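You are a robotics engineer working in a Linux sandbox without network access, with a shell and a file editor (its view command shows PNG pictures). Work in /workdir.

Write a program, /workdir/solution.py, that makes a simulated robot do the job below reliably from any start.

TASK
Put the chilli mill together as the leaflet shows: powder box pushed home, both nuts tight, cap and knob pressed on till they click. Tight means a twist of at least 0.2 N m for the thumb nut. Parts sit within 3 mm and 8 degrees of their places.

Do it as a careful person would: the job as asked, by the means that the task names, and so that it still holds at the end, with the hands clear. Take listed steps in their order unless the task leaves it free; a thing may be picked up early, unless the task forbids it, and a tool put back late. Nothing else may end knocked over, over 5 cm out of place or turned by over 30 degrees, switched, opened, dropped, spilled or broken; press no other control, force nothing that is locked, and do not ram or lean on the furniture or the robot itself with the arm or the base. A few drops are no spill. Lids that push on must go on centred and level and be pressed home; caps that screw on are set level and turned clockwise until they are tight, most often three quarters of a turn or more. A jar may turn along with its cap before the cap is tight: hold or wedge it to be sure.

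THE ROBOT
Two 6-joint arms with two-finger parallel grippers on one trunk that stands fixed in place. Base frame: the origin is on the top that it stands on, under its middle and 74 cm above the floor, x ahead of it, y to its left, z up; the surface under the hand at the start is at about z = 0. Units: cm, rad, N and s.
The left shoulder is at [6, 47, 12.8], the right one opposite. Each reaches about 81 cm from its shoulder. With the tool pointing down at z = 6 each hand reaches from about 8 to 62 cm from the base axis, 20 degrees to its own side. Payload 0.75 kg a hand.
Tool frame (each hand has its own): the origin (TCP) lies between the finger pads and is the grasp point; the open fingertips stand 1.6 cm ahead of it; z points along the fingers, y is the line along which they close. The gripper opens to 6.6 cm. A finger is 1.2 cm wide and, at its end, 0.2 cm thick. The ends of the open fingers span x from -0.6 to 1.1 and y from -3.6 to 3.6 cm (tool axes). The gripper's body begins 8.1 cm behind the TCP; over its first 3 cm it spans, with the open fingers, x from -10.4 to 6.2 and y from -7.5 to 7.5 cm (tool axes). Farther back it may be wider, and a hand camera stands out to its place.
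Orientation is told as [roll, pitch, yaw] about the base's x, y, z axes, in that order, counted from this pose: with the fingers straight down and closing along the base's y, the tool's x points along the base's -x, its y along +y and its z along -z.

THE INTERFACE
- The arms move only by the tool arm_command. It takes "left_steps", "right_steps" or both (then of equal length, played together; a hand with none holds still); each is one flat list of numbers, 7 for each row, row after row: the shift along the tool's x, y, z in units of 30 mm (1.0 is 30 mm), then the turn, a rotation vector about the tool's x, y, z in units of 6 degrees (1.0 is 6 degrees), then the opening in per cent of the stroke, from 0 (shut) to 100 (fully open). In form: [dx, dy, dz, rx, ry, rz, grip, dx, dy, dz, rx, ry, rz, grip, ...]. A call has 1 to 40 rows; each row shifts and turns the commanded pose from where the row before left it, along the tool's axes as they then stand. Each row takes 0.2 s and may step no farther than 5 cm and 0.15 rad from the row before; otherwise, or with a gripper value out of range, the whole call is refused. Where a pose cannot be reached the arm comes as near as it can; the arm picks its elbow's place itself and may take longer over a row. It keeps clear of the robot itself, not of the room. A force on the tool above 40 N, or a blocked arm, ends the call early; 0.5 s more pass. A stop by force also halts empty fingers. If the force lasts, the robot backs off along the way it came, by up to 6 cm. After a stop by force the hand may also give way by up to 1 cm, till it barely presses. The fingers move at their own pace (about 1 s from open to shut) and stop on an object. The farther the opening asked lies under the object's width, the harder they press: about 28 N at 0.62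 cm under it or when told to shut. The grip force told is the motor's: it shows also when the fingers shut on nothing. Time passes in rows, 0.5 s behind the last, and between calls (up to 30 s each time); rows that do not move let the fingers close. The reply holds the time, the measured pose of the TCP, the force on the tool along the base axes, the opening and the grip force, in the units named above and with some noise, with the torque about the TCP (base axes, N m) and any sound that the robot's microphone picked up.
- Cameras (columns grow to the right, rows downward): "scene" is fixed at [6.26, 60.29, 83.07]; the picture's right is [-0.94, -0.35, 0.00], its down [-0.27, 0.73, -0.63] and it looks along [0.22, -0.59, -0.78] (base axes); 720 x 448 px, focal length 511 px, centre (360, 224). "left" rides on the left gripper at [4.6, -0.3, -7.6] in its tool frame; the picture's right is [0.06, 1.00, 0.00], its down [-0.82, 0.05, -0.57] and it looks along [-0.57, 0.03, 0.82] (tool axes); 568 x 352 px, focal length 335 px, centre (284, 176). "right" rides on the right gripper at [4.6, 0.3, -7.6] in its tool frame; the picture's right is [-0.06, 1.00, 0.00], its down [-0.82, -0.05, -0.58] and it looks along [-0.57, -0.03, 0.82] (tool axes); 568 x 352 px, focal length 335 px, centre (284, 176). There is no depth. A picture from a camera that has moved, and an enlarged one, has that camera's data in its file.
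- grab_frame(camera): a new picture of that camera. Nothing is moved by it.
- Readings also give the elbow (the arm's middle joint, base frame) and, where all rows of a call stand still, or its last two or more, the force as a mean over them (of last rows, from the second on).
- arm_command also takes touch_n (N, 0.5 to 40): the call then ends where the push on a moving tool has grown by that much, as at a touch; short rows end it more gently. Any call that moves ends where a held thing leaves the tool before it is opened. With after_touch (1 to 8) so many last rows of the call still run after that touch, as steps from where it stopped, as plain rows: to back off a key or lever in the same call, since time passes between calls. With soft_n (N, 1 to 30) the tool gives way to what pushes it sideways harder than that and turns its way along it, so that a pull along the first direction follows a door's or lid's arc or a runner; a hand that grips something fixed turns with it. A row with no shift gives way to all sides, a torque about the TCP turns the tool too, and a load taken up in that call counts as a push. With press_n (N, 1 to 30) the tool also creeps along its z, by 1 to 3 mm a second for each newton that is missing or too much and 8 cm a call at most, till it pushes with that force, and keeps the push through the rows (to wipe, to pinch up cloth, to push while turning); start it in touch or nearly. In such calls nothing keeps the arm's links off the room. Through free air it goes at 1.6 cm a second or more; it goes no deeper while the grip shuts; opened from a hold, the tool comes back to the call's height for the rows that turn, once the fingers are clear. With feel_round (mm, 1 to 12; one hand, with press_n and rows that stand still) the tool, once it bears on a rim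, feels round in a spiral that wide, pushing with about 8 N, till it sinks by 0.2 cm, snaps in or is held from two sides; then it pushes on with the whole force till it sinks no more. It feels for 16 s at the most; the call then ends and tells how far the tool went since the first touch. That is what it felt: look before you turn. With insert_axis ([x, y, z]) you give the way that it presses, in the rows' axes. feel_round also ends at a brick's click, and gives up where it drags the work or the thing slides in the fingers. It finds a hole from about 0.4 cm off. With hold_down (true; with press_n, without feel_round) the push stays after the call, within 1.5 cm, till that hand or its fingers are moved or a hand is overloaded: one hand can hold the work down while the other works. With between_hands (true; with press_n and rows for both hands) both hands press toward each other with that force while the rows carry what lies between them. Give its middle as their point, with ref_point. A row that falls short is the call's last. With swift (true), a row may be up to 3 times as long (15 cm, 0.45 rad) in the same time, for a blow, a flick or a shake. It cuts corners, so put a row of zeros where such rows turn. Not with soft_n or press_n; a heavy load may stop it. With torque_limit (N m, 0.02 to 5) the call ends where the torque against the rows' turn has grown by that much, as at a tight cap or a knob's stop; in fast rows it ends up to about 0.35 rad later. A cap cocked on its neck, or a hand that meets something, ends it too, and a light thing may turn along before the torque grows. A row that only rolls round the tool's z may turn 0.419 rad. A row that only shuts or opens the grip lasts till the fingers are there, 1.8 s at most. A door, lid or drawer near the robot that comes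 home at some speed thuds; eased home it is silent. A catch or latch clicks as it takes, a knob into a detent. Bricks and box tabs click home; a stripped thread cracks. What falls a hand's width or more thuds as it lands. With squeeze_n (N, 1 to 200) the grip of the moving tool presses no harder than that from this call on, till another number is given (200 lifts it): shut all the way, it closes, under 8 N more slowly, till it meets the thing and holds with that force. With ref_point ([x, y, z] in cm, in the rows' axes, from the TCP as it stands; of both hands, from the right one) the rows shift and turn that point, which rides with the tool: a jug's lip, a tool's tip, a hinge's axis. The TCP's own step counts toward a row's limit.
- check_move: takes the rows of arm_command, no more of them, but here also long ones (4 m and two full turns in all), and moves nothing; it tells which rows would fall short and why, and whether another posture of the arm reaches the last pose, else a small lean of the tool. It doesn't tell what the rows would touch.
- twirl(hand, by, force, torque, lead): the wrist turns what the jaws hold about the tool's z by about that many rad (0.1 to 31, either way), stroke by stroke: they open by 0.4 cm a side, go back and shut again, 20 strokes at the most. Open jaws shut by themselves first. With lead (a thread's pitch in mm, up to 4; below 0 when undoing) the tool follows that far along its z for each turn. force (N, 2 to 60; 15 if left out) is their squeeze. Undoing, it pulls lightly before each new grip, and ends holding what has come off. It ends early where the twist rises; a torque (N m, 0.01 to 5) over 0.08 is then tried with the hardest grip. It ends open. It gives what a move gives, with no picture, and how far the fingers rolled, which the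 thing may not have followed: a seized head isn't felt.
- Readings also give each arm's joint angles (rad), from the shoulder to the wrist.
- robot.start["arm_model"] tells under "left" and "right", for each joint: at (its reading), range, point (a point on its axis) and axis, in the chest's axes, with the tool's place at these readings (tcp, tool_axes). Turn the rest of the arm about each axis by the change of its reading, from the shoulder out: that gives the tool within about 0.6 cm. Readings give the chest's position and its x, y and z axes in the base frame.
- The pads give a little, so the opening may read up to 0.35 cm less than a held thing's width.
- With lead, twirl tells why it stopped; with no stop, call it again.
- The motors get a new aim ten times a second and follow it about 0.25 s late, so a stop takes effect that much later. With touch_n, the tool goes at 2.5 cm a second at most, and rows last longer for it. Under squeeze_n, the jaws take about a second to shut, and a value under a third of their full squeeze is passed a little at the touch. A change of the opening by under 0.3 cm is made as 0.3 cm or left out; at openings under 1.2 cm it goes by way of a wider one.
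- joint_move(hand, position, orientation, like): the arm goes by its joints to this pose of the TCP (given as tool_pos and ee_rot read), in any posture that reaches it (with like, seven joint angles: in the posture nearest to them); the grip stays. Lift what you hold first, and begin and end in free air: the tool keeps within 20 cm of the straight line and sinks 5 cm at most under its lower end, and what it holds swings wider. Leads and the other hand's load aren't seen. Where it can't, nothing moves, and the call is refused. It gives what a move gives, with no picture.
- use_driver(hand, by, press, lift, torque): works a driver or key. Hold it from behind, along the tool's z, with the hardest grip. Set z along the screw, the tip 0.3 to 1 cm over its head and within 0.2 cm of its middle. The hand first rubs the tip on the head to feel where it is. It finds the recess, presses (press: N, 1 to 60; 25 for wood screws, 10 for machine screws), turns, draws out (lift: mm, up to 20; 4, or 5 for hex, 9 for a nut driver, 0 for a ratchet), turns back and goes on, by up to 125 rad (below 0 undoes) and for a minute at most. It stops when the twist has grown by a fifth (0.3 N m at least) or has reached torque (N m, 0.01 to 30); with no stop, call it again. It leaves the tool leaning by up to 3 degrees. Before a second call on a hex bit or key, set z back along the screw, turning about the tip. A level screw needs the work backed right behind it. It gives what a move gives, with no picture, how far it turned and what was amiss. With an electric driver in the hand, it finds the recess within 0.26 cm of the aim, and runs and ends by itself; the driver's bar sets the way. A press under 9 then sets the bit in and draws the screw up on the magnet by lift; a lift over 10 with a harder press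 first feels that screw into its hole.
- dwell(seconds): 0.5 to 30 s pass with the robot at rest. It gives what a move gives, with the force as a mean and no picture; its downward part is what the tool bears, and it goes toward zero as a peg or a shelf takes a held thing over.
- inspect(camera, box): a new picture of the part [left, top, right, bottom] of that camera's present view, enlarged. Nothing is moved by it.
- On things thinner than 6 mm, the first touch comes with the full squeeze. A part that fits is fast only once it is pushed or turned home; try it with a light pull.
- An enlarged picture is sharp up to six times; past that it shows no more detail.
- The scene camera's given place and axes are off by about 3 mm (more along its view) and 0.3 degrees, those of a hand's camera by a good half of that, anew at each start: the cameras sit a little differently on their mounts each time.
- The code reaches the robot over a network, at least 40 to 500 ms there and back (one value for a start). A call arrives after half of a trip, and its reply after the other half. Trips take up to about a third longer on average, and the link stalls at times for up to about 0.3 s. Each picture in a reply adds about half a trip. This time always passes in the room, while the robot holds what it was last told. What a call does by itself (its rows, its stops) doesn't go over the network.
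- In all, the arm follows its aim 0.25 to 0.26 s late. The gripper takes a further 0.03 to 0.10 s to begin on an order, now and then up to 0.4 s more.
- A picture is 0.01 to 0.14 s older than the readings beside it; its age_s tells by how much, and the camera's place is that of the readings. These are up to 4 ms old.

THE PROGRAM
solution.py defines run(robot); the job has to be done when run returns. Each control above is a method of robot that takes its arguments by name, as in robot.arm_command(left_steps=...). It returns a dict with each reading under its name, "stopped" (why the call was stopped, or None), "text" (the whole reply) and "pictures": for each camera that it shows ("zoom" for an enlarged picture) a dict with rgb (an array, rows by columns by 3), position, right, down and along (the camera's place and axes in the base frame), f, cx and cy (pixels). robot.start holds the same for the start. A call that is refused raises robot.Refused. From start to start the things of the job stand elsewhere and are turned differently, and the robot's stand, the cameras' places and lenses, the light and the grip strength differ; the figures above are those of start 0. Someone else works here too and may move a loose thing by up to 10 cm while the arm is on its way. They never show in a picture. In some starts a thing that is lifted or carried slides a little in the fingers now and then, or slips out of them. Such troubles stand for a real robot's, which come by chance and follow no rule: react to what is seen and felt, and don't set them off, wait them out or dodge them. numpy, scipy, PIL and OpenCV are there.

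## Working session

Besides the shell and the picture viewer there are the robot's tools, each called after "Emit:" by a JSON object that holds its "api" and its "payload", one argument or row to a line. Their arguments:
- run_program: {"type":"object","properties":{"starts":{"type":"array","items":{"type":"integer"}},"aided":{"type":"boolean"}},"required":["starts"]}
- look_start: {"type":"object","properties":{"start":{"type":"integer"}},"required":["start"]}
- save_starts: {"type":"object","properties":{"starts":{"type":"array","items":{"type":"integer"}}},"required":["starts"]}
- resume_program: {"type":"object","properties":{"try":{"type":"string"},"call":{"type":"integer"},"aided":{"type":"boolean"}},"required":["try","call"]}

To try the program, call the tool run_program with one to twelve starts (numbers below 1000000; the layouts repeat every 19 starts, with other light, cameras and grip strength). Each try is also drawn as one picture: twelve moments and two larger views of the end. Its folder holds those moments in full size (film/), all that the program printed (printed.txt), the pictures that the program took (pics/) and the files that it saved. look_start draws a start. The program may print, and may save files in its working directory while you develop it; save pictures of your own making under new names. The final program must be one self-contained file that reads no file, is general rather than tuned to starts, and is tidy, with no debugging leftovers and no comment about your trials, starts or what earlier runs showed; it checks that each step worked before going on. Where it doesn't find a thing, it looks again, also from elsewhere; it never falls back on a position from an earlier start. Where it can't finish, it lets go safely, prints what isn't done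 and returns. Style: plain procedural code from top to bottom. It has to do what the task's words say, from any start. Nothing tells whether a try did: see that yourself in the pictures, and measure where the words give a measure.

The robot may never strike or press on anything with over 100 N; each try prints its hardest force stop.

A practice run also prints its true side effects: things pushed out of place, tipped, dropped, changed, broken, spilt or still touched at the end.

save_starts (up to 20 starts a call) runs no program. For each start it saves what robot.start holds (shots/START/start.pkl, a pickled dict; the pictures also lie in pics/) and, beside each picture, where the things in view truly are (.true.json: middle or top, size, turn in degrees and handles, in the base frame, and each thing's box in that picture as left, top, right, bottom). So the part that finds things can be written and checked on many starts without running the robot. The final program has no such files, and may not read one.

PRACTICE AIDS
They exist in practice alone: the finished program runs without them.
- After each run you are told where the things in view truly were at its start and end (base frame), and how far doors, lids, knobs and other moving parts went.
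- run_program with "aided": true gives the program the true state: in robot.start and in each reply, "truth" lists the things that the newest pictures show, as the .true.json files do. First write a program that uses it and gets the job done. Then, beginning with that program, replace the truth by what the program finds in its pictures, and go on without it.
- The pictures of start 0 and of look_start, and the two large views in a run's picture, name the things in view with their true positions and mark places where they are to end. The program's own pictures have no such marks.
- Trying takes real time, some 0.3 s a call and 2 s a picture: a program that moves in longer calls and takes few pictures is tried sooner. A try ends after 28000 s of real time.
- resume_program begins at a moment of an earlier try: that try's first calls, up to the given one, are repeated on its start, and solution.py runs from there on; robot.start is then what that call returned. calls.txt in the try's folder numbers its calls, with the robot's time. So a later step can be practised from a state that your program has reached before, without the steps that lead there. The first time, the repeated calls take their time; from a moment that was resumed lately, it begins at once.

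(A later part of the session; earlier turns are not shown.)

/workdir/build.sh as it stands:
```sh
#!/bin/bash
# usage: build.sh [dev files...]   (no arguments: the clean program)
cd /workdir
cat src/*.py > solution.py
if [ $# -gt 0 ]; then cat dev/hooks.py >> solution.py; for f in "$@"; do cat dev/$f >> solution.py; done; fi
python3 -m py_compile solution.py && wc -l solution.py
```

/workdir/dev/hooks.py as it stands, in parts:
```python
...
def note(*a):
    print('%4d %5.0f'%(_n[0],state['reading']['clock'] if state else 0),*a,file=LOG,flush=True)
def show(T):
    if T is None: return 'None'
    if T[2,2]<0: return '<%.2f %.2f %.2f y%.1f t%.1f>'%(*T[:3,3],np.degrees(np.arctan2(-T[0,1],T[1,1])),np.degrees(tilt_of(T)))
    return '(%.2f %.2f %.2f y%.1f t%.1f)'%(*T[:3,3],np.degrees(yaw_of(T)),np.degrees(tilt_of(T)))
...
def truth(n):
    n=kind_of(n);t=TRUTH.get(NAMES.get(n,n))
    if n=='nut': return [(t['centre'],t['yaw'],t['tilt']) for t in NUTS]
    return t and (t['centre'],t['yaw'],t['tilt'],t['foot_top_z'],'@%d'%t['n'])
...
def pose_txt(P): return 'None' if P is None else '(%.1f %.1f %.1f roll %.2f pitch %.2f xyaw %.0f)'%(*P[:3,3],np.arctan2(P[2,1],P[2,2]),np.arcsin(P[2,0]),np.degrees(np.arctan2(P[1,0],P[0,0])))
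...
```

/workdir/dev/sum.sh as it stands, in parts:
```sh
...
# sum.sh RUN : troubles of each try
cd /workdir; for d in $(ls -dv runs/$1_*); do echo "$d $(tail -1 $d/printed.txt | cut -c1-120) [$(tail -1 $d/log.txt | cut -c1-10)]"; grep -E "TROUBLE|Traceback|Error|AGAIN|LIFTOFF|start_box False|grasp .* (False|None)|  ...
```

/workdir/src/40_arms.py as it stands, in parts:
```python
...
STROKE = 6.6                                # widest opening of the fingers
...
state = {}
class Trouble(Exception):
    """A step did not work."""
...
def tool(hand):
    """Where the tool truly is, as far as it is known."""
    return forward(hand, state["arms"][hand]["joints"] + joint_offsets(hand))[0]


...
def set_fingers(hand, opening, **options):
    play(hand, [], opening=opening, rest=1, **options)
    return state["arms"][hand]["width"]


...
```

```bash
cd /workdir && cat > dev/d3.py <<'EOF'
# drops in the carry, as the natural slips
DROPS={};ARMED=[None];RNG=[None]
_tk=take
def take(h,name):
    s=_tk(h,name)
    if DROPS.get(name): DROPS[name]-=1;ARMED[0]=h
    return s
_fo=follow
def follow(h,poses,**k):
    if ARMED[0]!=h or len(poses)<6: return _fo(h,poses,**k)
    ARMED[0]=None;A=state['arms'][h];name=A['held']['name']
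    cut=int(np.clip(round(RNG[0].uniform(.15,.65)*len(poses)),2,len(poses)-2));poses=poses[:cut+2]
    robot=state['robot'];opening=min(100,100*(A['width']+1.2)/STROKE)
    class Open:
        def arm_command(s,**a):
            r=np.array(a[h+'_steps']).reshape(-1,7);r[-3:,6]=opening;a[h+'_steps']=[float(x) for x in r.ravel()]
            return robot.arm_command(**a)
    state['robot']=Open()
    try: _fo(h,poses,**k)
    finally: state['robot']=robot
    note('#### DROP',name,'at',show(tool(h)));set_fingers(h,0)
    raise Trouble('dropped')
_st=study_faint
def study_faint(h,k,place):
    P,m=_st(h,k,place);note('  study',k,place[:2],'%.2f'%m,pose_txt(P),truth(k));return P,m
_run3=run
def run(robot):
    rng=RNG[0]=np.random.default_rng(int(abs(robot.start['left_tool_pos'][1])*100)+SEED)
    for n in ALWAYS+list(rng.choice(SOME,COUNT,replace=False)): DROPS[n]=DROPS.get(n,0)+1
    print(DROPS);_run3(robot)
SEED=0;ALWAYS=['spacer','cap'];SOME=['first nut','second nut','knob','crank','bar'];COUNT=2
EOF
./build.sh d3.py
```

```text
2464 solution.py
```

Emit:
{"api": "run_program", "payload": {
  "starts": [113,159,124,136,152],
  "aided": true
}}

```text
start 113: the program ran to its end; ended at 1696 s after 1109 calls; force stops 3, the hardest at 48 N; side effects: none; picture: runs/066_start113/film.png
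truly, at the start (base frame, cm): chilli mill middle [25.5, 2.0, 7.9], turned 158.0 degrees; powder box middle [25.9, 23.3, 2.4], turned -88.0 degrees; burr spindle middle [40.0, 21.2, 7.5], turned -88.0 degrees; ring burr middle [24.6, 35.3, 1.5], turned -88.0 degrees; brass hopper middle [37.2, 34.1, 2.8], turned -88.0 degrees; red bridge bar middle [39.9, -22.4, 1.6], turned -89.0 degrees; white spacer middle [24.1, -30.8, 1.4], turned -89.0 degrees; black crank middle [40.0, -43.2, 2.8], turned -136.0 degrees; thumb nut middle [23.8, -17.8, 1.1], turned -89.0 degrees; thumb nut middle [24.0, -24.3, 1.1], turned -89.0 degrees; domed cap middle [24.3, -36.8, 1.4], turned -89.0 degrees; wooden crank knob middle [33.7, -35.6, 2.2], turned -89.0 degrees; crank tray middle [31.6, -27.6, 0.7], turned -89.0 degrees; leaflet middle [58.5, 0.1, 13.3], turned -89.0 degrees; burr tray middle [31.8, 31.0, 1.2], turned -88.0 degrees
truly, at the end (base frame, cm): chilli mill middle [19.7, -2.5, 7.9], turned 169.0 degrees; powder box middle [20.1, -0.4, 3.5], turned 169.0 degrees; burr spindle middle [19.7, -2.5, 12.8], turned -10.0 degrees; ring burr middle [19.8, -2.5, 8.8], turned -79.0 degrees; brass hopper middle [19.8, -2.6, 10.9], turned 134.0 degrees; red bridge bar middle [19.7, -2.5, 14.1], turned 169.0 degrees; white spacer middle [19.7, -2.5, 15.5], turned -97.0 degrees; black crank middle [19.2, -6.0, 17.7], turned -100.0 degrees; thumb nut middle [14.2, -1.5, 15.2], turned 51.0 degrees; thumb nut middle [25.2, -3.5, 15.2], turned -151.0 degrees; domed cap middle [19.7, -2.6, 19.2], turned 142.0 degrees; wooden crank knob middle [18.6, -9.5, 18.6], turned -118.0 degrees; crank tray middle [31.6, -27.5, 0.7], turned -88.0 degrees; burr tray middle [31.8, 31.0,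 1.2], turned -88.0 degrees; top lunch tin middle [15.5, -68.5, 2.3], turned -90.0 degrees
{'spacer': 1, 'cap': 1, np.str_('bar'): 1, np.str_('crank'): 1}
The mill is put together.

start 159: the program ran to its end; ended at 1455 s after 971 calls; force stops 0; side effects: none; picture: runs/066_start159/film.png
truly, at the start (base frame, cm): chilli mill middle [36.8, -6.8, 7.9], turned -92.0 degrees; powder box middle [31.2, 12.2, 2.4], turned -90.0 degrees; burr spindle middle [45.3, 9.9, 7.5], turned -90.0 degrees; ring burr middle [30.2, 24.2, 1.5], turned -90.0 degrees; brass hopper middle [42.7, 22.8, 2.8], turned -90.0 degrees; red bridge bar middle [45.0, -31.0, 1.6], turned -90.0 degrees; white spacer middle [29.0, -39.0, 1.4], turned -90.0 degrees; black crank middle [48.3, -46.5, 2.5], turned 1.0 degrees; thumb nut middle [29.0, -26.0, 1.1], turned -90.0 degrees; thumb nut middle [29.0, -32.5, 1.1], turned -90.0 degrees; domed cap middle [29.0, -45.0, 1.4], turned -90.0 degrees; wooden crank knob middle [38.5, -44.0, 2.2], turned -90.0 degrees; crank tray middle [36.5, -36.0, 0.7], turned -90.0 degrees; burr tray middle [37.2, 19.8, 1.2], turned -90.0 degrees; leaflet middle [63.4, -7.0, 13.3], turned -92.0 degrees
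truly, at the end (base frame, cm): chilli mill middle [16.6, -1.4, 7.9], turned 161.0 degrees; powder box middle [17.2, 0.6, 3.5], turned 161.0 degrees; burr spindle middle [16.5, -1.5, 12.8], turned -20.0 degrees; ring burr middle [16.6, -1.4, 8.8], turned 116.0 degrees; brass hopper middle [16.7, -1.5, 10.9], turned 121.0 degrees; red bridge bar middle [16.5, -1.4, 14.1], turned 161.0 degrees; white spacer middle [16.5, -1.5, 15.5], turned 90.0 degrees; black crank middle [15.3, -4.8, 17.7], turned -110.0 degrees; thumb nut middle [21.9, -3.2, 15.2], turned 156.0 degrees; thumb nut middle [11.3, 0.5, 15.2], turned 52.0 degrees; domed cap middle [16.4, -1.6, 19.2], turned 65.0 degrees; wooden crank knob middle [14.1, -8.2, 18.6], turned 69.0 degrees; crank tray middle [36.5, -36.0, 0.7], turned -90.0 degrees; burr tray middle [37.2, 19.8, 1.2], turned -90.0 degrees
{'spacer': 1, 'cap': 1, np.str_('second nut'): 1, np.str_('first nut'): 1}
The mill is put together.

start 124: the program ran to its end; ended at 1807 s after 1273 calls; force stops 2, the hardest at 51 N; side effects: none; picture: runs/066_start124/film.png
truly, at the start (base frame, cm): chilli mill middle [31.2, 9.6, 7.9], turned -27.0 degrees; powder box middle [24.2, 30.3, 2.4], turned -93.0 degrees; burr spindle middle [38.2, 26.9, 7.5], turned -93.0 degrees; ring burr middle [24.1, 42.3, 1.5], turned -93.0 degrees; brass hopper middle [36.5, 40.0, 2.8], turned -93.0 degrees; red bridge bar middle [40.0, -16.0, 1.6], turned -90.0 degrees; white spacer middle [24.0, -24.0, 1.4], turned -90.0 degrees; black crank middle [40.4, -34.4, 1.8], turned 171.0 degrees; thumb nut middle [24.0, -11.0, 1.1], turned -90.0 degrees; thumb nut middle [24.0, -17.5, 1.1], turned -90.0 degrees; domed cap middle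 [24.0, -30.0, 1.4], turned -90.0 degrees; wooden crank knob middle [33.5, -29.0, 2.2], turned -90.0 degrees; crank tray middle [31.5, -21.0, 0.7], turned -90.0 degrees; burr tray middle [30.8, 37.4, 1.2], turned -93.0 degrees; leaflet middle [58.6, 8.0, 13.3], turned -91.0 degrees
truly, at the end (base frame, cm): chilli mill middle [18.7, 1.6, 7.9], turned 175.0 degrees; powder box middle [18.7, 3.7, 3.5], turned 175.0 degrees; burr spindle middle [18.7, 1.5, 12.8], turned 177.0 degrees; ring burr middle [18.7, 1.5, 8.8], turned -109.0 degrees; brass hopper middle [18.7, 1.5, 10.9], turned 125.0 degrees; red bridge bar middle [18.7, 1.6, 14.1], turned 175.0 degrees; white spacer middle [18.8, 1.5, 15.5], turned -140.0 degrees; black crank middle [18.7, -2.0, 17.7], turned -93.0 degrees; thumb nut middle [13.1, 2.1, 15.2], turned -59.0 degrees; thumb nut middle [24.3, 1.2, 15.2], turned 142.0 degrees; domed cap middle [18.8, 1.4, 19.2], turned 139.0 degrees; wooden crank knob middle [18.5, -5.6, 18.6], turned -111.0 degrees; burr tray middle [30.8, 37.4, 1.2], turned -93.0 degrees; crank tray middle [31.5, -21.0, 0.7], turned -90.0 degrees; top lunch tin middle [15.5, -63.5, 2.3], turned -90.0 degrees; rice tin middle [1.5, -63.5, 2.3], turned -90.0 degrees
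{'spacer': 1, 'cap': 1, np.str_('first nut'): 1, np.str_('crank'): 1}
The mill is put together.

start 136: the program ran to its end; ended at 1968 s after 1297 calls; force stops 0; side effects: none; picture: runs/066_start136/film.png
truly, at the start (base frame, cm): chilli mill middle [31.1, 2.4, 7.9], turned -57.0 degrees; powder box middle [26.1, 24.9, 2.4], turned -90.0 degrees; burr spindle middle [40.2, 22.3, 7.5], turned -90.0 degrees; ring burr middle [25.2, 36.9, 1.5], turned -90.0 degrees; brass hopper middle [37.7, 35.3, 2.8], turned -90.0 degrees; red bridge bar middle [40.0, -21.0, 1.6], turned -90.0 degrees; white spacer middle [24.0, -29.0, 1.4], turned -90.0 degrees; black crank middle [32.9, -25.5, 2.1], turned 30.0 degrees; thumb nut middle [24.0, -16.0, 1.1], turned -90.0 degrees; thumb nut middle [24.0, -22.5, 1.1], turned -90.0 degrees; domed cap middle [24.0, -35.0, 1.4], turned -90.0 degrees; wooden crank knob middle [33.5, -34.0, 2.2], turned -90.0 degrees; crank tray middle [31.5, -26.0, 0.7], turned -90.0 degrees; burr tray middle [32.2, 32.4, 1.2], turned -90.0 degrees; leaflet middle [57.5, 3.5, 13.3], turned -90.0 degrees
truly, at the end (base frame, cm): chilli mill middle [17.7, -1.6, 7.9], turned 171.0 degrees; powder box middle [18.0, 0.5, 3.5], turned 171.0 degrees; burr spindle middle [17.7, -1.7, 12.8], turned -9.0 degrees; ring burr middle [17.7, -1.7, 8.8], turned -83.0 degrees; brass hopper middle [17.8, -1.7, 10.9], turned 130.0 degrees; red bridge bar middle [17.7, -1.7, 14.1], turned 171.0 degrees; white spacer middle [17.7, -1.7, 15.5], turned -117.0 degrees; black crank middle [17.1, -5.2, 17.7], turned -99.0 degrees; thumb nut middle [12.2, -0.7, 15.2], turned -155.0 degrees; thumb nut middle [23.3, -2.5, 15.2], turned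 -149.0 degrees; domed cap middle [17.6, -1.8, 19.2], turned 83.0 degrees; wooden crank knob middle [16.6, -8.8, 18.6], turned -119.0 degrees; burr tray middle [32.2, 32.4, 1.2], turned -90.0 degrees; crank tray middle [31.5, -26.0, 0.7], turned -90.0 degrees; top lunch tin middle [15.5, -68.5, 2.3], turned -90.0 degrees
{'spacer': 1, 'cap': 1, np.str_('crank'): 1, np.str_('second nut'): 1}
The mill is put together.

start 152: the program ran to its end; ended at 2186 s after 1526 calls; force stops 0; side effects: none; picture: runs/066_start152/film.png
truly, at the start (base frame, cm): chilli mill middle [30.4, 2.6, 7.9], turned 81.0 degrees; powder box middle [30.0, 23.4, 2.4], turned -91.0 degrees; burr spindle middle [44.1, 20.7, 7.5], turned -91.0 degrees; ring burr middle [29.3, 35.4, 1.5], turned -91.0 degrees; brass hopper middle [41.7, 33.8, 2.8], turned -91.0 degrees; red bridge bar middle [45.1, -20.5, 1.6], turned -89.0 degrees; white spacer middle [29.3, -28.8, 1.4], turned -89.0 degrees; black crank middle [39.5, -37.9, 2.1], turned 162.0 degrees; thumb nut middle [29.0, -15.8, 1.1], turned -89.0 degrees; thumb nut middle [29.1, -22.3, 1.1], turned -89.0 degrees; domed cap middle [29.4, -34.8, 1.4], turned -89.0 degrees; wooden crank knob middle [38.9, -33.6, 2.2], turned -89.0 degrees; crank tray middle [36.7, -25.6, 0.7], turned -89.0 degrees; burr tray middle [36.2, 30.8, 1.2], turned -91.0 degrees; leaflet middle [62.7, 1.4, 13.3], turned -90.0 degrees
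truly, at the end (base frame, cm): chilli mill middle [20.0, -1.5, 7.9], turned 177.0 degrees; powder box middle [20.0, 0.6, 3.5], turned 177.0 degrees; burr spindle middle [20.0, -1.5, 12.8], turned -3.0 degrees; ring burr middle [20.0, -1.4, 8.8], turned 108.0 degrees; brass hopper middle [20.0, -1.4, 10.9], turned 127.0 degrees; red bridge bar middle [19.9, -1.4, 14.1], turned 177.0 degrees; white spacer middle [19.9, -1.4, 15.5], turned -91.0 degrees; black crank middle [19.8, -4.9, 17.7], turned -93.0 degrees; thumb nut middle [14.4, -1.2, 15.2], turned 148.0 degrees; thumb nut middle [25.6, -1.8, 15.2], turned -85.0 degrees; domed cap middle [20.0, -1.5, 19.2], turned -6.0 degrees; wooden crank knob middle [19.6, -8.5, 18.7], turned 142.0 degrees; burr tray middle [36.2, 30.8, 1.2], turned -91.0 degrees; crank tray middle [36.9, -25.5, 0.7], turned -89.0 degrees; top lunch tin middle [20.5, -68.5, 2.3], turned -90.0 degrees
{'spacer': 1, 'cap': 1, np.str_('second nut'): 1, np.str_('first nut'): 1}
The mill is put together.
```

```bash
cd /workdir && for d in runs/066_*; do echo "=== $d"; grep -E "DROP|TROUBLE|  ! |study|LAY|grasp .* (False|None)|NOT THERE|Traceback|AGAIN|LIFTOFF" $d/log.txt | grep -v -E "force changed by as much|'heard: snap'\]|Trouble: dropped" | sed 's/arm_command //; s/; cp is now.*//' | cut -c1-190 ; done | head -150
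```

```text
=== runs/066_start113
 252   331    ! {} ['heard: thud'] None
 252   334 #### DROP bar at <29.47 -14.20 23.15 y41.9 t1.0>
 555   747   study spacer [ 23.5  -30.51] 1.43 (23.5 -30.3 0.7 roll -0.01 pitch 0.00 xyaw 0) ([24.1, -30.8, 1.4], -89.0, 0, [0.4, 2.4], '@555')
 572   767    ! {} ['heard: thud'] None
 572   770 #### DROP spacer at <23.12 -20.83 23.18 y17.3 t0.9>
 584   797   study spacer [ 42.75 -42.16] 0.72 (45.5 -40.5 1.6 roll 1.52 pitch -0.00 xyaw -93) ([44.0, -31.4, 1.3], 126.0, 90, [0.0, 2.5], '@584')
 590   820   study spacer [ 23.28 -36.91] 0.88 (22.9 -36.8 1.2 roll 1.56 pitch 0.00 xyaw 121) ([44.0, -31.4, 1.3], 126.0, 90, [0.0, 2.5], '@590')
 596   843   study spacer [ 42.72 -39.93] 0.65 (43.6 -39.9 1.1 roll 1.66 pitch -0.00 xyaw 91) ([44.0, -31.4, 1.3], 126.0, 90, [0.0, 2.5], '@596')
 604   869   study spacer [ 44.52 -30.19] 1.39 (44.3 -30.5 2.0 roll 1.60 pitch -0.00 xyaw -55) ([44.0, -31.4, 1.3], 126.0, 90, [0.0, 2.5], '@604')
 604   869   LAY spacer (44.3 -30.5 2.0 roll 1.60 pitch -0.00 xyaw -55) inf inf 8.8 10.3 11.9 5.2 5.5
 626   907    ! {} ['stopped in row 1 (right hand): force passed its limit at 44 N (the readings are from after the stop); cp is no'] 'stopped in row 1 (right hand): the force on the tool pa
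 635   934   study spacer [ 42.9 -42. ] 0.78 (43.7 -40.3 1.6 roll 1.67 pitch -0.00 xyaw 91) ([33.7, -27.3, 1.3], -88.0, 90, [0.0, 2.5], '@635')
 641   956   study spacer [ 23.45 -36.86] 0.91 (23.0 -36.8 1.2 roll 1.56 pitch 0.00 xyaw 121) ([33.7, -27.3, 1.3], -88.0, 90, [0.0, 2.5], '@641')
 641   956   LAY spacer (23.0 -36.8 1.2 roll 1.56 pitch 0.00 xyaw 121) inf 0.0 inf 3.0 inf 4.0 4.0
 652   974    ! {} ['stopped in row 1 (right hand): force passed its limit at 40 N (the readings are from after the stop); cp is no'] 'stopped in row 1 (right hand): the force on the tool pa
 670  1018   study spacer [ 43.19 -40.29] 0.66 (45.6 -40.3 1.4 roll 1.50 pitch -0.00 xyaw -92) ([33.7, -27.3, 1.3], -88.0, 90, [0.0, 2.5], '@670')
 676  1041   study spacer [ 42.36 -42.33] 0.71 (44.3 -41.2 1.4 roll 1.63 pitch -0.00 xyaw 90) ([33.7, -27.3, 1.3], -88.0, 90, [0.0, 2.5], '@676')
 682  1062   study spacer [ 32.77 -27.54] 1.27 (32.2 -27.3 1.5 roll 1.53 pitch 0.00 xyaw 92) ([33.7, -27.3, 1.3], -88.0, 90, [0.0, 2.5], '@682')
 682  1062   LAY spacer (32.2 -27.3 1.5 roll 1.53 pitch 0.00 xyaw 92) 1.6 0.1 4.5 3.1 5.3 3.7 4.5
 714  1124   study spacer [ 35.27 -28.68] 1.36 (35.2 -28.5 0.9 roll -0.01 pitch 0.01 xyaw 0) ([35.8, -29.0, 1.4], -65.0, 0, [0.4, 2.4], '@714')
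 780  1198    ! {} ['heard: thud'] None
 780  1200 #### DROP crank at <41.84 -38.89 24.30 y42.4 t2.7>
 791  1217   LAY crank (39.4 -40.1 2.4 roll -3.13 pitch 0.08 xyaw -95) 4.3 3.8
 809  1245    ! {} ['stopped in row 1 (right hand): force passed its limit at 48 N (the readings are from after the stop); cp is no'] 'stopped in row 1 (right hand): the force on the tool pa
 815  1257   LAY crank (31.8 -23.9 1.6 roll 1.56 pitch -0.03 xyaw -82) inf 1.4 4.0 4.6 12.0
 819  1271     seen crank <31.33 -24.74 2.00 y171.9 t88.8> 0.00 NOT THERE
 819  1271   grasp crank 0.7 None shut 0.00 short 0.00
 892  1378   study cap [ 24.99 -34.  ] 1.59 (25.7 -35.0 1.6 roll 1.48 pitch -0.00 xyaw -132) ([25.4, -34.8, 1.3], -133.0, 87, [0.1, 2.5], '@892')
 892  1378   LAY cap (25.7 -35.0 1.6 roll 1.48 pitch -0.00 xyaw -132) 1.5 0.4 3.6 3.5 4.3 5.0 3.5
 925  1443   study cap [ 39.43 -33.02] 1.40 (39.4 -32.9 1.0 roll 0.00 pitch 0.00 xyaw 0) ([39.8, -33.4, 1.4], -156.0, 0, [0.4, 2.4], '@925')
 942  1462    ! {} ['heard: thud'] None
 942  1466 #### DROP cap at <29.17 -17.44 23.80 y2.6 t1.0>
 954  1487   study cap [ 33.25 -20.81] 1.44 (32.8 -20.2 1.7 roll 1.58 pitch 0.00 xyaw 15) ([33.5, -21.6, 1.3], -160.0, 87, [0.1, 2.5], '@954')
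 954  1487   LAY cap (32.8 -20.2 1.7 roll 1.58 pitch 0.00 xyaw 15) 1.7 18.1 3.5 3.6 4.2 3.5 4.9
 987  1542   study cap [ 26.89 -21.47] 1.48 (27.0 -21.3 0.7 roll 0.00 pitch 0.00 xyaw -0) ([27.5, -21.8, 1.4], -157.0, 0, [0.4, 2.4], '@987')
=== runs/066_start124
 166   232    ! {} ["left hand out of reach, approached as far as the arm can: row 1 (row 1: the arm would meet the robot's body; s"] None
 167   233    ! {} ["left hand out of reach, approached as far as the arm can: row 1 (row 1: the arm would meet the robot's body; s"] None
 170   238   grasp ring 4.2 False shut 0.00 short 0.79
 216   301   LIFTOFF
 363   482    ! {} ['heard: thud'] None
 363   484 #### DROP first nut at <24.02 -11.94 20.34 y29.0 t0.3>
 640   871   study spacer [ 23.95 -24.16] 1.31 (23.8 -23.7 0.3 roll 0.00 pitch 0.00 xyaw -0) ([24.0, -24.0, 1.4], -90.0, 0, [0.4, 2.4], '@640')
 655   892 #### DROP spacer at <24.09 -24.07 20.12 y45.0 t0.8>
 667   920   study spacer [ 24.24 -24.33] 1.37 (24.1 -23.9 0.3 roll 0.01 pitch -0.01 xyaw 0) ([24.3, -24.2, 1.4], -92.0, 0, [0.4, 2.4], '@667')
 717   980   LAY crank (43.8 -35.3 0.5 roll -0.03 pitch -0.02 xyaw 170) 6.1 6.4 0.9 3.7 5.5 4.7 0.2 3.7
 758  1033    ! {} ['heard: thud'] None
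 758  1036 #### DROP crank at <30.34 -13.07 24.24 y-2.1 t0.8>
 767  1048   LAY crank (31.8 -20.5 1.7 roll -3.01 pitch 0.05 xyaw -20) 3.8 4.3
 777  1063    ! {} ['stopped in row 1 (right hand): force passed its limit at 51 N (the readings are from after the stop); cp is no'] 'stopped in row 1 (right hand): the force on the tool pa
 791  1090   LAY crank (24.5 -22.4 1.8 roll 2.75 pitch 0.05 xyaw 87) 3.7 inf
 801  1106    ! {} ['stopped in row 1 (right hand): force passed its limit at 47 N (the readings are from after the stop); cp is no'] 'stopped in row 1 (right hand): the force on the tool pa
 819  1144   LAY crank (29.3 -23.5 1.1 roll 0.40 pitch -0.05 xyaw -90) 5.5 3.0 0.4 2.3 4.0 2.5 0.9 3.7
 850  1188   LAY crank (41.5 -24.1 1.1 roll 0.40 pitch -0.04 xyaw -88) 5.7 2.6 0.1 3.8 4.8 2.7 1.2 inf
 881  1232   LAY crank (29.5 -24.1 1.2 roll 0.40 pitch -0.05 xyaw -89) 4.6 3.0 0.4 2.3 3.2 2.5 0.9 3.8
 913  1277   LAY crank (23.8 -24.1 1.3 roll 0.40 pitch -0.08 xyaw -88) inf 7.8 11.3 21.7 14.0 7.1 12.4 23.0
 940  1321   LAY crank (29.4 -22.1 1.1 roll 0.40 pitch -0.04 xyaw -88) 4.7 3.1 0.4 2.3 3.2 2.5 0.9 3.8
 971  1362   LAY crank (25.5 -22.1 1.1 roll 0.40 pitch -0.06 xyaw -89) inf 9.1 0.5 2.4 9.0 8.3 0.8 3.6
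1000  1400   LAY crank (41.2 -24.2 1.7 roll -2.75 pitch 0.03 xyaw -91) 5.0 3.7
1016  1425   grasp crank 2.0 False shut 2.32 short 0.55
1098  1545   study cap [ 22.19 -30.06] 1.44 (22.0 -29.7 0.4 roll -0.00 pitch 0.00 xyaw 0) ([22.2, -29.9, 1.4], -68.0, 0, [0.4, 2.4], '@1098')
1112  1563    ! {} ['heard: thud'] None
1112  1565 #### DROP cap at <23.48 -26.04 23.56 y37.4 t0.1>
1124  1593   study cap [ 28.63 -34.56] 1.39 (28.4 -34.3 1.2 roll 1.48 pitch -0.00 xyaw -159) ([28.1, -33.6, 1.3], -165.0, 87, [0.1, 2.5], '@1124')
1124  1593   LAY cap (28.4 -34.3 1.2 roll 1.48 pitch -0.00 xyaw -159) 3.0 1.0 3.9 3.3 4.5 inf 6.0
1152  1652   study cap [ 39.58 -27.68] 1.38 (39.6 -27.2 0.4 roll 0.00 pitch 0.00 xyaw 0) ([39.7, -27.4, 1.4], 156.0, 0, [0.4, 2.4], '@1152')
=== runs/066_start136
 457   608    ! {} ['heard: thud'] None
 457   613 #### DROP second nut at <18.07 -11.52 20.65 y82.8 t0.7>
 594   817   study spacer [ 24.56 -29.08] 1.32 (24.0 -29.0 0.1 roll -0.00 pitch 0.01 xyaw 0) ([24.0, -29.0, 1.4], -90.0, 0, [0.4, 2.4], '@594')
 607   834    ! {} ['heard: thud'] None
 607   837 #### DROP spacer at <21.70 -17.45 23.46 y11.3 t0.5>
 615   848   study spacer [ 30.47 -27.82] 0.24 (30.8 -26.4 1.2 roll 1.55 pitch 0.00 xyaw -60) ([34.6, -38.9, 1.3], -131.0, 90, [0.0, 2.5], '@615')
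 621   869   study spacer [ 24.46 -35.29] 0.68 (23.7 -34.5 1.2 roll 1.59 pitch -0.00 xyaw 42) ([34.6, -38.9, 1.3], -131.0, 90, [0.0, 2.5], '@621')
 627   887   study spacer [ 36.61 -22.83] 0.79 (35.2 -24.2 1.4 roll 1.50 pitch -0.00 xyaw 116) ([34.6, -38.9, 1.3], -131.0, 90, [0.0, 2.5], '@627')
 631   896   study spacer [ 37.15 -23.92] 0.47 (39.1 -24.3 1.3 roll 1.61 pitch 0.00 xyaw -92) ([34.6, -38.9, 1.3], -131.0, 90, [0.0, 2.5], '@631')
 633   901   study spacer [ 31.51 -26.4 ] 0.17 (31.2 -27.0 0.8 roll 1.57 pitch 0.00 xyaw -86) ([34.6, -38.9, 1.3], -131.0, 90, [0.0, 2.5], '@633')
 641   925   study spacer [ 34.17 -39.16] 1.32 (35.6 -39.8 1.3 roll 1.52 pitch -0.00 xyaw -130) ([34.6, -38.9, 1.3], -131.0, 90, [0.0, 2.5], '@641')
 641   925   LAY spacer (35.6 -39.8 1.3 roll 1.52 pitch -0.00 xyaw -130) 39.3 17.1 18.0 15.7 18.8 14.6 13.4
 670   981   study spacer [ 24.4 -35.2] 0.69 (23.6 -34.4 1.0 roll 1.55 pitch 0.00 xyaw 39) ([39.7, -31.6, 1.3], 178.0, 90, [0.0, 2.5], '@670')
 672   987   study spacer [ 30.51 -27.72] 0.26 (30.9 -26.3 1.0 roll 1.56 pitch 0.00 xyaw -60) ([39.7, -31.6, 1.3], 178.0, 90, [0.0, 2.5], '@672')
 678  1003   study spacer [ 36.59 -22.97] 0.71 (35.1 -24.2 1.4 roll 1.51 pitch -0.00 xyaw 117) ([39.7, -31.6, 1.3], 178.0, 90, [0.0, 2.5], '@678')
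 682  1013   study spacer [ 31.77 -26.51] 0.13 (29.7 -26.6 0.7 roll 1.63 pitch 0.00 xyaw 50) ([39.7, -31.6, 1.3], 178.0, 90, [0.0, 2.5], '@682')
 686  1021   study spacer [ 29.48 -26.89] 0.21 (29.5 -27.1 1.1 roll 1.62 pitch -0.00 xyaw 120) ([39.7, -31.6, 1.3], 178.0, 90, [0.0, 2.5], '@686')
 692  1042   study spacer [ 40.03 -32.41] 1.10 (39.9 -32.8 1.2 roll 1.52 pitch -0.00 xyaw 178) ([39.7, -31.6, 1.3], 178.0, 90, [0.0, 2.5], '@692')
 692  1042   LAY spacer (39.9 -32.8 1.2 roll 1.52 pitch -0.00 xyaw 178) 1.4 0.2 4.0 3.2 5.3 5.0 3.5
 724  1106   study spacer [ 40.07 -29.69] 1.17 (39.6 -29.8 0.3 roll -0.01 pitch 0.01 xyaw 0) ([39.4, -29.6, 1.4], -68.0, 0, [0.4, 2.4], '@724')
 780  1170   LAY crank (30.3 -26.8 0.7 roll 0.45 pitch 0.00 xyaw 30) 3.2 2.6 0.9 3.8 4.7 3.0 0.4 2.3
 805  1205   LAY crank (42.0 -35.3 1.2 roll -0.40 pitch -0.07 xyaw 88) 3.2 2.6 1.1 inf 4.4 2.9 0.3 2.3
 834  1240   LAY crank (27.9 -33.3 1.2 roll -0.41 pitch -0.07 xyaw 89) 3.2 2.5 0.8 3.5 inf 3.3 0.6 2.4
 872  1289    ! {} ['heard: thud'] None
 872  1292 #### DROP crank at <34.05 -21.58 24.21 y-30.7 t0.7>
 897  1323    ! {} ['heard: thud', 'stopped in row 6 (right hand): the held thing left the tool
 897  1325 TROUBLE <run_path>.Trouble: the right arm was stopped on its way: stopped in row 6 (right hand): the held thing left the tool; the commanded pose is now the measured one
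 905  1337   LAY crank (40.7 -33.8 1.3 roll -1.58 pitch -0.01 xyaw 127) inf inf 5.2 inf 4.0
 934  1380   LAY crank (29.5 -33.2 1.6 roll -1.55 pitch -0.02 xyaw 89) 2.0 0.8 3.4 3.8 4.1
 947  1404    ! {} ['stopped in row 4 (right hand): the held thing left the tool
 947  1406 TROUBLE <run_path>.Trouble: the right arm was stopped on its way: stopped in row 4 (right hand): the held thing left the tool; the commanded pose is now the measured one
 955  1421   LAY crank (29.0 -31.8 1.5 roll -1.55 pitch -0.01 xyaw 88) 1.9 0.8 3.4 3.8 4.1
1023  1534   LIFTOFF
1074  1612   study cap [ 25.16 -35.31] 1.41 (24.3 -35.1 0.5 roll -0.00 pitch -0.00 xyaw -0) ([24.0, -35.0, 1.4], -90.0, 0, [0.4, 2.4], '@1074')
1087  1631 #### DROP cap at <24.51 -35.29 20.18 y22.1 t0.2>
1099  1658   study cap [ 21.93 -36.69] 1.49 (22.1 -37.7 1.4 roll 1.52 pitch 0.00 xyaw -138) ([21.1, -36.8, 1.3], 48.0, 87, [0.1, 2.5], '@1099')
1099  1658   LAY cap (22.1 -37.7 1.4 roll 1.52 pitch 0.00 xyaw -138) 5.9 3.5 4.3 4.9 4.8 6.9 4.0
1107  1671    ! {} ["right hand out of reach, approached as far as the arm can: row 1 (row 1: the arm would meet the robot's body; "] None
1108  1672    ! {} ["right hand out of reach, approached as far as the arm can: row 1 (row 1: the arm would meet the robot's body; "] None
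1111  1677   grasp cap 1.8 False shut 0.00 short 1.21
1119  1702   study cap [ 22.04 -36.95] 1.48 (22.0 -37.6 1.4 roll 1.52 pitch 0.00 xyaw -138) ([21.1, -36.8, 1.3], 48.0, 87, [0.1, 2.5], '@1119')
1119  1702   LAY cap (22.0 -37.6 1.4 roll 1.52 pitch 0.00 xyaw -138) 6.6 8.0 4.3 9.2 4.8 6.7 4.0
1149  1756   study cap [ 24.61 -34.47] 1.48 (23.9 -34.8 1.3 roll 1.52 pitch -0.00 xyaw 178) ([23.7, -33.6, 1.3], 6.0, 87, [0.1, 2.5], '@1149')
1149  1756   LAY cap (23.9 -34.8 1.3 roll 1.52 pitch -0.00 xyaw 178) 1.6 0.1 4.3 3.1 4.9 4.8 3.6
1177  1814   study cap [ 40.4 -31.9] 1.34 (40.0 -31.9 0.4 roll -0.00 pitch -0.00 xyaw 0) ([39.7, -31.7, 1.4], 115.0, 0, [0.4, 2.4], '@1177')
=== runs/066_start152
 205   264     seen hopper (41.77 34.01 0.53 y-0.0 t0.1) 0.04 NOT THERE
 205   264   grasp hopper 0.25 None shut 0.00 short 0.00
 301   385   LIFTOFF
 352   438 #### DROP first nut at <28.88 -22.26 16.73 y45.4 t0.5>
 361   449   LAY first nut (29.2 -22.1 1.6 roll -3.14 pitch 0.02 xyaw -0) 2.7 1.3 3.3 3.9 4.1
 394   497   LAY first nut (36.1 -26.1 1.7 roll 1.59 pitch -0.00 xyaw -179) 1.5 0.2 4.2 3.1 5.0 4.8 3.6
 425   546   LAY first nut (32.6 -19.7 1.7 roll -3.13 pitch 0.02 xyaw -0) 2.7 28.0 3.9 4.4 4.7
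 453   589   LAY first nut (36.3 -25.9 1.8 roll 1.59 pitch -0.00 xyaw -180) 1.5 0.2 4.2 3.1 5.0 4.7 3.6
 608   803   LAY second nut (29.2 -15.6 1.7 roll -3.14 pitch 0.01 xyaw -0) inf 4.2 3.2 4.0 23.0
 657   862    ! {} ['heard: thud'] None
 657   865 #### DROP second nut at <19.51 -11.74 20.35 y10.3 t0.6>
 666   875   LAY second nut (26.0 -16.2 1.6 roll -3.13 pitch 0.02 xyaw -0) inf 11.3 5.2 7.2 14.1
 698   917   LAY second nut (30.4 -21.7 1.6 roll -3.13 pitch 0.03 xyaw -0) 31.7 97.7 3.4 4.4 4.1
 725   956   LAY second nut (34.2 -27.4 1.7 roll 3.13 pitch 0.02 xyaw 0) 20.4 16.7 17.9 18.2 11.2
 754   996   LAY second nut (30.4 -17.6 1.6 roll -3.13 pitch 0.02 xyaw -0) 5.1 1.0 3.3 3.9 4.1
 779  1034   LAY second nut (38.6 -27.7 1.6 roll 1.58 pitch 0.00 xyaw -132) 1.6 0.6 3.7 3.5 4.3 5.1 3.5
 808  1082   LAY second nut (32.7 -19.7 1.7 roll -3.14 pitch 0.01 xyaw -0) 2.1 25.9 3.3 3.9 4.1
 837  1126   LAY second nut (35.6 -26.0 1.6 roll 1.59 pitch 0.00 xyaw 179) 1.5 0.2 4.2 3.1 5.0 4.7 3.6
 865  1172   LAY second nut (32.7 -19.6 1.6 roll -3.14 pitch 0.02 xyaw -0) 2.1 26.1 3.3 3.9 4.1
 891  1213   LAY second nut (35.3 -26.1 1.7 roll 1.59 pitch 0.00 xyaw 180) 1.5 0.2 4.2 3.1 5.0 4.7 3.6
1048  1437   study spacer [ 29.32 -28.31] 1.36 (29.0 -27.9 0.1 roll -0.01 pitch 0.00 xyaw 0) ([29.4, -28.6, 1.4], -89.0, 0, [0.4, 2.4], '@1048')
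1065  1456    ! {} ['heard: thud'] None
1065  1459 #### DROP spacer at <25.66 -17.20 23.55 y17.7 t1.0>
1077  1486   study spacer [ 35.9  -36.43] 0.47 (34.1 -35.8 1.7 roll 1.55 pitch 0.00 xyaw 98) ([43.7, -31.0, 1.3], -132.0, 90, [0.0, 2.5], '@1077')
1083  1508   study spacer [ 42.04 -38.16] 0.39 (42.5 -39.1 1.2 roll 1.60 pitch -0.00 xyaw -179) ([43.7, -31.0, 1.3], -132.0, 90, [0.0, 2.5], '@1083')
1089  1530   study spacer [ 29.33 -34.13] 0.69 (28.8 -35.1 1.1 roll 1.50 pitch 0.00 xyaw 126) ([43.7, -31.0, 1.3], -132.0, 90, [0.0, 2.5], '@1089')
1097  1556   study spacer [ 41.49 -39.46] 0.47 (42.5 -37.7 1.4 roll 1.54 pitch 0.00 xyaw 0) ([43.7, -31.0, 1.3], -132.0, 90, [0.0, 2.5], '@1097')
1103  1573   study spacer [ 50.09 -10.74] 0.47 (49.8 -9.8 1.0 roll 1.58 pitch 0.00 xyaw 1) ([43.7, -31.0, 1.3], -132.0, 90, [0.0, 2.5], '@1103')
1111  1596   study spacer [ 44.2  -39.72] 0.46 (44.1 -37.6 1.4 roll 1.60 pitch -0.00 xyaw 6) ([43.7, -31.0, 1.3], -132.0, 90, [0.0, 2.5], '@1111')
1119  1622   study spacer [ 43.86 -29.77] 1.16 (44.3 -31.2 1.4 roll 1.53 pitch -0.00 xyaw -131) ([43.7, -31.0, 1.3], -132.0, 90, [0.0, 2.5], '@1119')
1119  1622   LAY spacer (44.3 -31.2 1.4 roll 1.53 pitch -0.00 xyaw -131) 1.5 0.6 3.5 3.6 4.2 4.9 3.5
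1155  1687   study spacer [ 38.34 -27.36] 1.17 (38.2 -27.2 0.5 roll -0.00 pitch 0.01 xyaw -0) ([38.3, -27.6, 1.4], -65.0, 0, [0.4, 2.4], '@1155')
1207  1745   LAY crank (42.8 -39.2 1.0 roll 0.55 pitch -0.01 xyaw 162) 4.0 3.9 1.4 2.8 3.3 2.2 0.1 2.6
1295  1857   study cap [ 29.6  -34.22] 1.45 (29.5 -34.3 0.6 roll -0.00 pitch 0.00 xyaw 0) ([29.5, -34.6, 1.4], -89.0, 0, [0.4, 2.4], '@1295')
1308  1874    ! {} ['heard: thud'] None
1308  1876 #### DROP cap at <27.82 -20.91 23.51 y8.4 t0.7>
```

```bash
cd /workdir && f(){ awk -v a=$2 -v b=$3 '$1>=a && $1<=b' runs/066_start$1/log.txt | cut -c1-200; echo; }; f 113 604 653; f 113 791 845; f 124 758 850; sed -n '618,628p' runs/066_start113/calls.txt | cut -c1-220
```

```text
 604   869   study spacer [ 44.52 -30.19] 1.39 (44.3 -30.5 2.0 roll 1.60 pitch -0.00 xyaw -55) ([44.0, -31.4, 1.3], 126.0, 90, [0.0, 2.5], '@604')
 604   869   grip spacer <44.33 -30.52 2.03 y126.1 t88.1> ([44.0, -31.4, 1.3], 126.0, 90, [0.0, 2.5], '@604') <43.02 -31.44 2.81 y35.3 t47.8> cost inf crowd 11.8
 604   869   LAY spacer (44.3 -30.5 2.0 roll 1.60 pitch -0.00 xyaw -55) inf inf 8.8 10.3 11.9 5.2 5.5
 606   879     seen spacer <44.41 -30.65 2.05 y126.7 t86.4> 1.27 
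 608   881     seen spacer <44.37 -30.69 2.07 y127.0 t87.9> 1.26 
 616   890   grasp spacer 1.95 True shut 1.94 short -0.06
 626   907    ! arm_command {} ['stopped in row 1 (right hand): force passed its limit at 44 N (the readings are from after the stop); cp is no'] 'stopped in row 1 (right hand): the force on the tool 
 635   934   study spacer [ 42.9 -42. ] 0.78 (43.7 -40.3 1.6 roll 1.67 pitch -0.00 xyaw 91) ([33.7, -27.3, 1.3], -88.0, 90, [0.0, 2.5], '@635')
 641   956   study spacer [ 23.45 -36.86] 0.91 (23.0 -36.8 1.2 roll 1.56 pitch 0.00 xyaw 121) ([33.7, -27.3, 1.3], -88.0, 90, [0.0, 2.5], '@641')
 641   956   grip spacer (22.99 -36.82 1.16 y121.5 t89.5) ([33.7, -27.3, 1.3], -88.0, 90, [0.0, 2.5], '@641') <24.45 -35.93 1.90 y31.5 t32.7> cost 0.0 crowd 0.0
 641   956   LAY spacer (23.0 -36.8 1.2 roll 1.56 pitch 0.00 xyaw 121) inf 0.0 inf 3.0 inf 4.0 4.0
 643   967     seen spacer (23.11 -37.00 1.09 y120.3 t89.5) 0.68 
 645   968     seen spacer (23.13 -37.05 1.07 y120.3 t89.5) 0.54 
 652   974    ! arm_command {} ['stopped in row 1 (right hand): force passed its limit at 40 N (the readings are from after the stop); cp is no'] 'stopped in row 1 (right hand): the force on the tool 

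 791  1217   spot crank (39.4 -40.1 2.4 roll -3.13 pitch 0.08 xyaw -95) 0.0:1.36 1.6:0.92 -1.6:0.92 3.1:2.14 ([39.3, -44.3, 1.1], -95.0, 175, [-0.7, 2.8], '@791')
 791  1217   grip crank <39.43 -40.09 2.44 y84.8 t4.8> ([39.3, -44.3, 1.1], -95.0, 175, [-0.7, 2.8], '@791') <39.41 -40.25 2.85 y-95.2 t4.8> cost inf crowd 0.0
 791  1217   LAY crank (39.4 -40.1 2.4 roll -3.13 pitch 0.08 xyaw -95) 4.3 3.8
 793  1225     seen crank <39.18 -40.48 2.49 y84.3 t4.5> 1.53 
 795  1227     seen crank <39.22 -40.43 2.49 y83.7 t8.1> 1.60 
 803  1235   grasp crank 2.0 True shut 1.97 short 0.03
 809  1245    ! arm_command {} ['stopped in row 1 (right hand): force passed its limit at 48 N (the readings are from after the stop); cp is no'] 'stopped in row 1 (right hand): the force on the tool 
 812  1253   spot crank (31.8 -23.9 1.5 roll 1.59 pitch -0.02 xyaw -82) 0.0:1.04 1.6:1.70 -1.6:1.36 3.1:1.21 ([31.3, -27.8, 1.9], -80.0, 91, [0.4, 3.3], '@812')
 815  1257   spot crank (31.8 -23.9 1.6 roll 1.56 pitch -0.03 xyaw -82) 0.0:1.03 1.6:1.85 -1.6:1.55 3.1:1.20 ([31.3, -27.8, 1.9], -80.0, 91, [0.4, 3.3], '@815')
 815  1257   grip crank (31.80 -23.89 1.57 y-83.0 t89.2) ([31.3, -27.8, 1.9], -80.0, 91, [0.4, 3.3], '@815') <30.35 -31.20 2.15 y-171.5 t32.4> cost 7.6 crowd 6.5
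 815  1257   LAY crank (31.8 -23.9 1.6 roll 1.56 pitch -0.03 xyaw -82) inf 1.4 4.0 4.6 12.0
 817  1270     seen crank <31.40 -24.32 2.25 y-171.7 t89.9> 1.84 
 819  1271     seen crank <31.33 -24.74 2.00 y171.9 t88.8> 0.00 NOT THERE
 819  1271   grasp crank 0.7 None shut 0.00 short 0.00
 821  1279   spot crank (23.1 -18.7 2.0 roll -3.09 pitch 0.14 xyaw -78) 0.0:2.14 1.6:1.13 -1.6:1.17 3.1:2.19 ([24.8, -22.4, 1.8], -75.0, 0, [0.4, 3.1], '@821')
 824  1284   spot crank (23.2 -18.9 0.3 roll -0.01 pitch 0.01 xyaw -75) 0.0:2.21 1.6:0.98 -1.6:1.26 3.1:1.63 ([24.8, -22.4, 1.8], -75.0, 0, [0.4, 3.1], '@824')
 827  1289   grip crank (23.19 -18.86 0.40 y-74.8 t1.0) ([24.8, -22.4, 1.8], -75.0, 0, [0.4, 3.1], '@827') <23.17 -18.65 2.60 y105.2 t1.0> cost 0.1 crowd 0.0
 829  1295     seen crank (23.25 -18.95 0.55 y-74.2 t3.8) 1.72 
 831  1297     seen crank (23.28 -19.01 0.67 y-74.2 t4.4) 1.50 
 843  1309   grasp crank 2.0 True shut 1.97 short -0.31

 758  1033    ! arm_command {} ['heard: thud'] None
 758  1036 #### DROP crank at <30.34 -13.07 24.24 y-2.1 t0.8>
 759  1037 TROUBLE <run_path>.Trouble: dropped
 764  1044   spot crank (38.0 -22.6 0.8 roll -0.03 pitch 0.01 xyaw 160) 0.0:2.39 1.6:1.12 -1.6:1.09 3.1:2.19 ([35.0, -21.3, 1.8], 160.0, 0, [0.4, 3.1], '@764')
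 767  1048   spot crank (31.8 -20.5 1.7 roll -3.01 pitch 0.05 xyaw -20) 0.0:2.21 1.6:1.21 -1.6:1.15 3.1:2.31 ([35.0, -21.3, 1.8], 160.0, 0, [0.4, 3.1], '@767')
 767  1048   grip crank <31.76 -20.50 1.73 y160.7 t8.0> ([35.0, -21.3, 1.8], 160.0, 0, [0.4, 3.1], '@767') <31.91 -20.61 2.14 y-19.3 t8.0> cost inf crowd 0.0
 767  1048   LAY crank (31.8 -20.5 1.7 roll -3.01 pitch 0.05 xyaw -20) 3.8 4.3
 769  1057     seen crank <31.56 -20.32 1.42 y161.0 t7.1> 2.43 
 771  1058     seen crank <31.72 -20.32 0.99 y160.2 t7.7> 2.51 
 777  1063    ! arm_command {} ['stopped in row 1 (right hand): force passed its limit at 51 N (the readings are from after the stop); cp is no'] 'stopped in row 1 (right hand): the force on the tool 
 779  1067   grasp crank 2.0 True shut 1.92 short 0.81
 788  1087   spot crank (24.9 -22.5 0.7 roll -0.09 pitch 0.02 xyaw 86) 0.0:2.30 1.6:1.18 -1.6:1.07 3.1:1.92 ([25.2, -18.9, 1.8], 86.0, 0, [0.4, 3.1], '@788')
 791  1090   spot crank (24.5 -22.4 1.8 roll 2.75 pitch 0.05 xyaw 87) 0.0:2.27 1.6:1.42 -1.6:1.16 3.1:2.48 ([25.2, -18.9, 1.8], 86.0, 0, [0.4, 3.1], '@791')
 791  1090   grip crank <24.49 -22.42 1.76 y-94.6 t22.7> ([25.2, -18.9, 1.8], 86.0, 0, [0.4, 3.1], '@791') <24.35 -22.23 2.14 y85.4 t22.7> cost inf crowd 0.0
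 791  1090   LAY crank (24.5 -22.4 1.8 roll 2.75 pitch 0.05 xyaw 87) 3.7 inf
 793  1099     seen crank <24.71 -21.96 1.49 y-94.7 t20.1> 2.25 
 795  1101     seen crank <24.72 -21.95 1.45 y-94.6 t17.3> 2.00 
 801  1106    ! arm_command {} ['stopped in row 1 (right hand): force passed its limit at 47 N (the readings are from after the stop); cp is no'] 'stopped in row 1 (right hand): the force on the tool 
 803  1110   grasp crank 2.0 True shut 1.94 short 0.76
 813  1134   spot crank (29.3 -30.5 0.8 roll -0.30 pitch -0.04 xyaw 88) 0.0:1.82 1.6:0.95 -1.6:1.27 3.1:1.66 ([29.4, -26.8, 1.8], -91.0, 0, [0.4, 3.1], '@813')
 816  1138   spot crank (29.5 -23.6 0.5 roll 0.00 pitch -0.01 xyaw -91) 0.0:2.11 1.6:1.22 -1.6:1.30 3.1:1.57 ([29.4, -26.8, 1.8], -91.0, 0, [0.4, 3.1], '@816')
 819  1144   grip crank (29.30 -23.54 1.12 y-90.7 t23.1) ([29.4, -26.8, 1.8], -91.0, 0, [0.4, 3.1], '@819') <28.45 -23.45 3.16 y88.6 t23.1> cost 0.2 crowd 0.0
 819  1144   LAY crank (29.3 -23.5 1.1 roll 0.40 pitch -0.05 xyaw -90) 5.5 3.0 0.4 2.3 4.0 2.5 0.9 3.7
 821  1150     seen crank (29.33 -23.39 0.44 y-90.7 t1.3) 2.07 
 823  1152     seen crank (29.32 -23.44 0.46 y-91.4 t0.5) 2.11 
 831  1162   grasp crank 0.7 True shut 0.59 short -0.01
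 844  1180   spot crank (41.6 -24.1 0.9 roll 0.13 pitch -0.05 xyaw -88) 0.0:1.66 1.6:1.26 -1.6:1.51 3.1:1.45 ([41.7, -27.3, 1.8], -89.0, 0, [0.4, 3.1], '@844')
 847  1184   spot crank (41.6 -24.1 0.5 roll 0.02 pitch -0.01 xyaw -89) 0.0:2.21 1.6:1.14 -1.6:1.47 3.1:1.67 ([41.7, -27.3, 1.8], -89.0, 0, [0.4, 3.1], '@847')
 850  1188   grip crank (41.52 -24.10 1.07 y-88.9 t23.0) ([41.7, -27.3, 1.8], -89.0, 0, [0.4, 3.1], '@850') <40.67 -24.01 3.11 y90.6 t23.0> cost 0.2 crowd 0.0
 850  1188   LAY crank (41.5 -24.1 1.1 roll 0.40 pitch -0.04 xyaw -88) 5.7 2.6 0.1 3.8 4.8 2.7 1.2 inf

618 900.5 s arm_command
619 901.3 s arm_command
620 902.1 s arm_command
621 902.9 s arm_command
622 903.7 s arm_command
623 904.6 s arm_command
624 905.4 s arm_command
625 907.0 s arm_command
626 907.9 s arm_command
627 909.5 s arm_command
628 914.1 s arm_command
```

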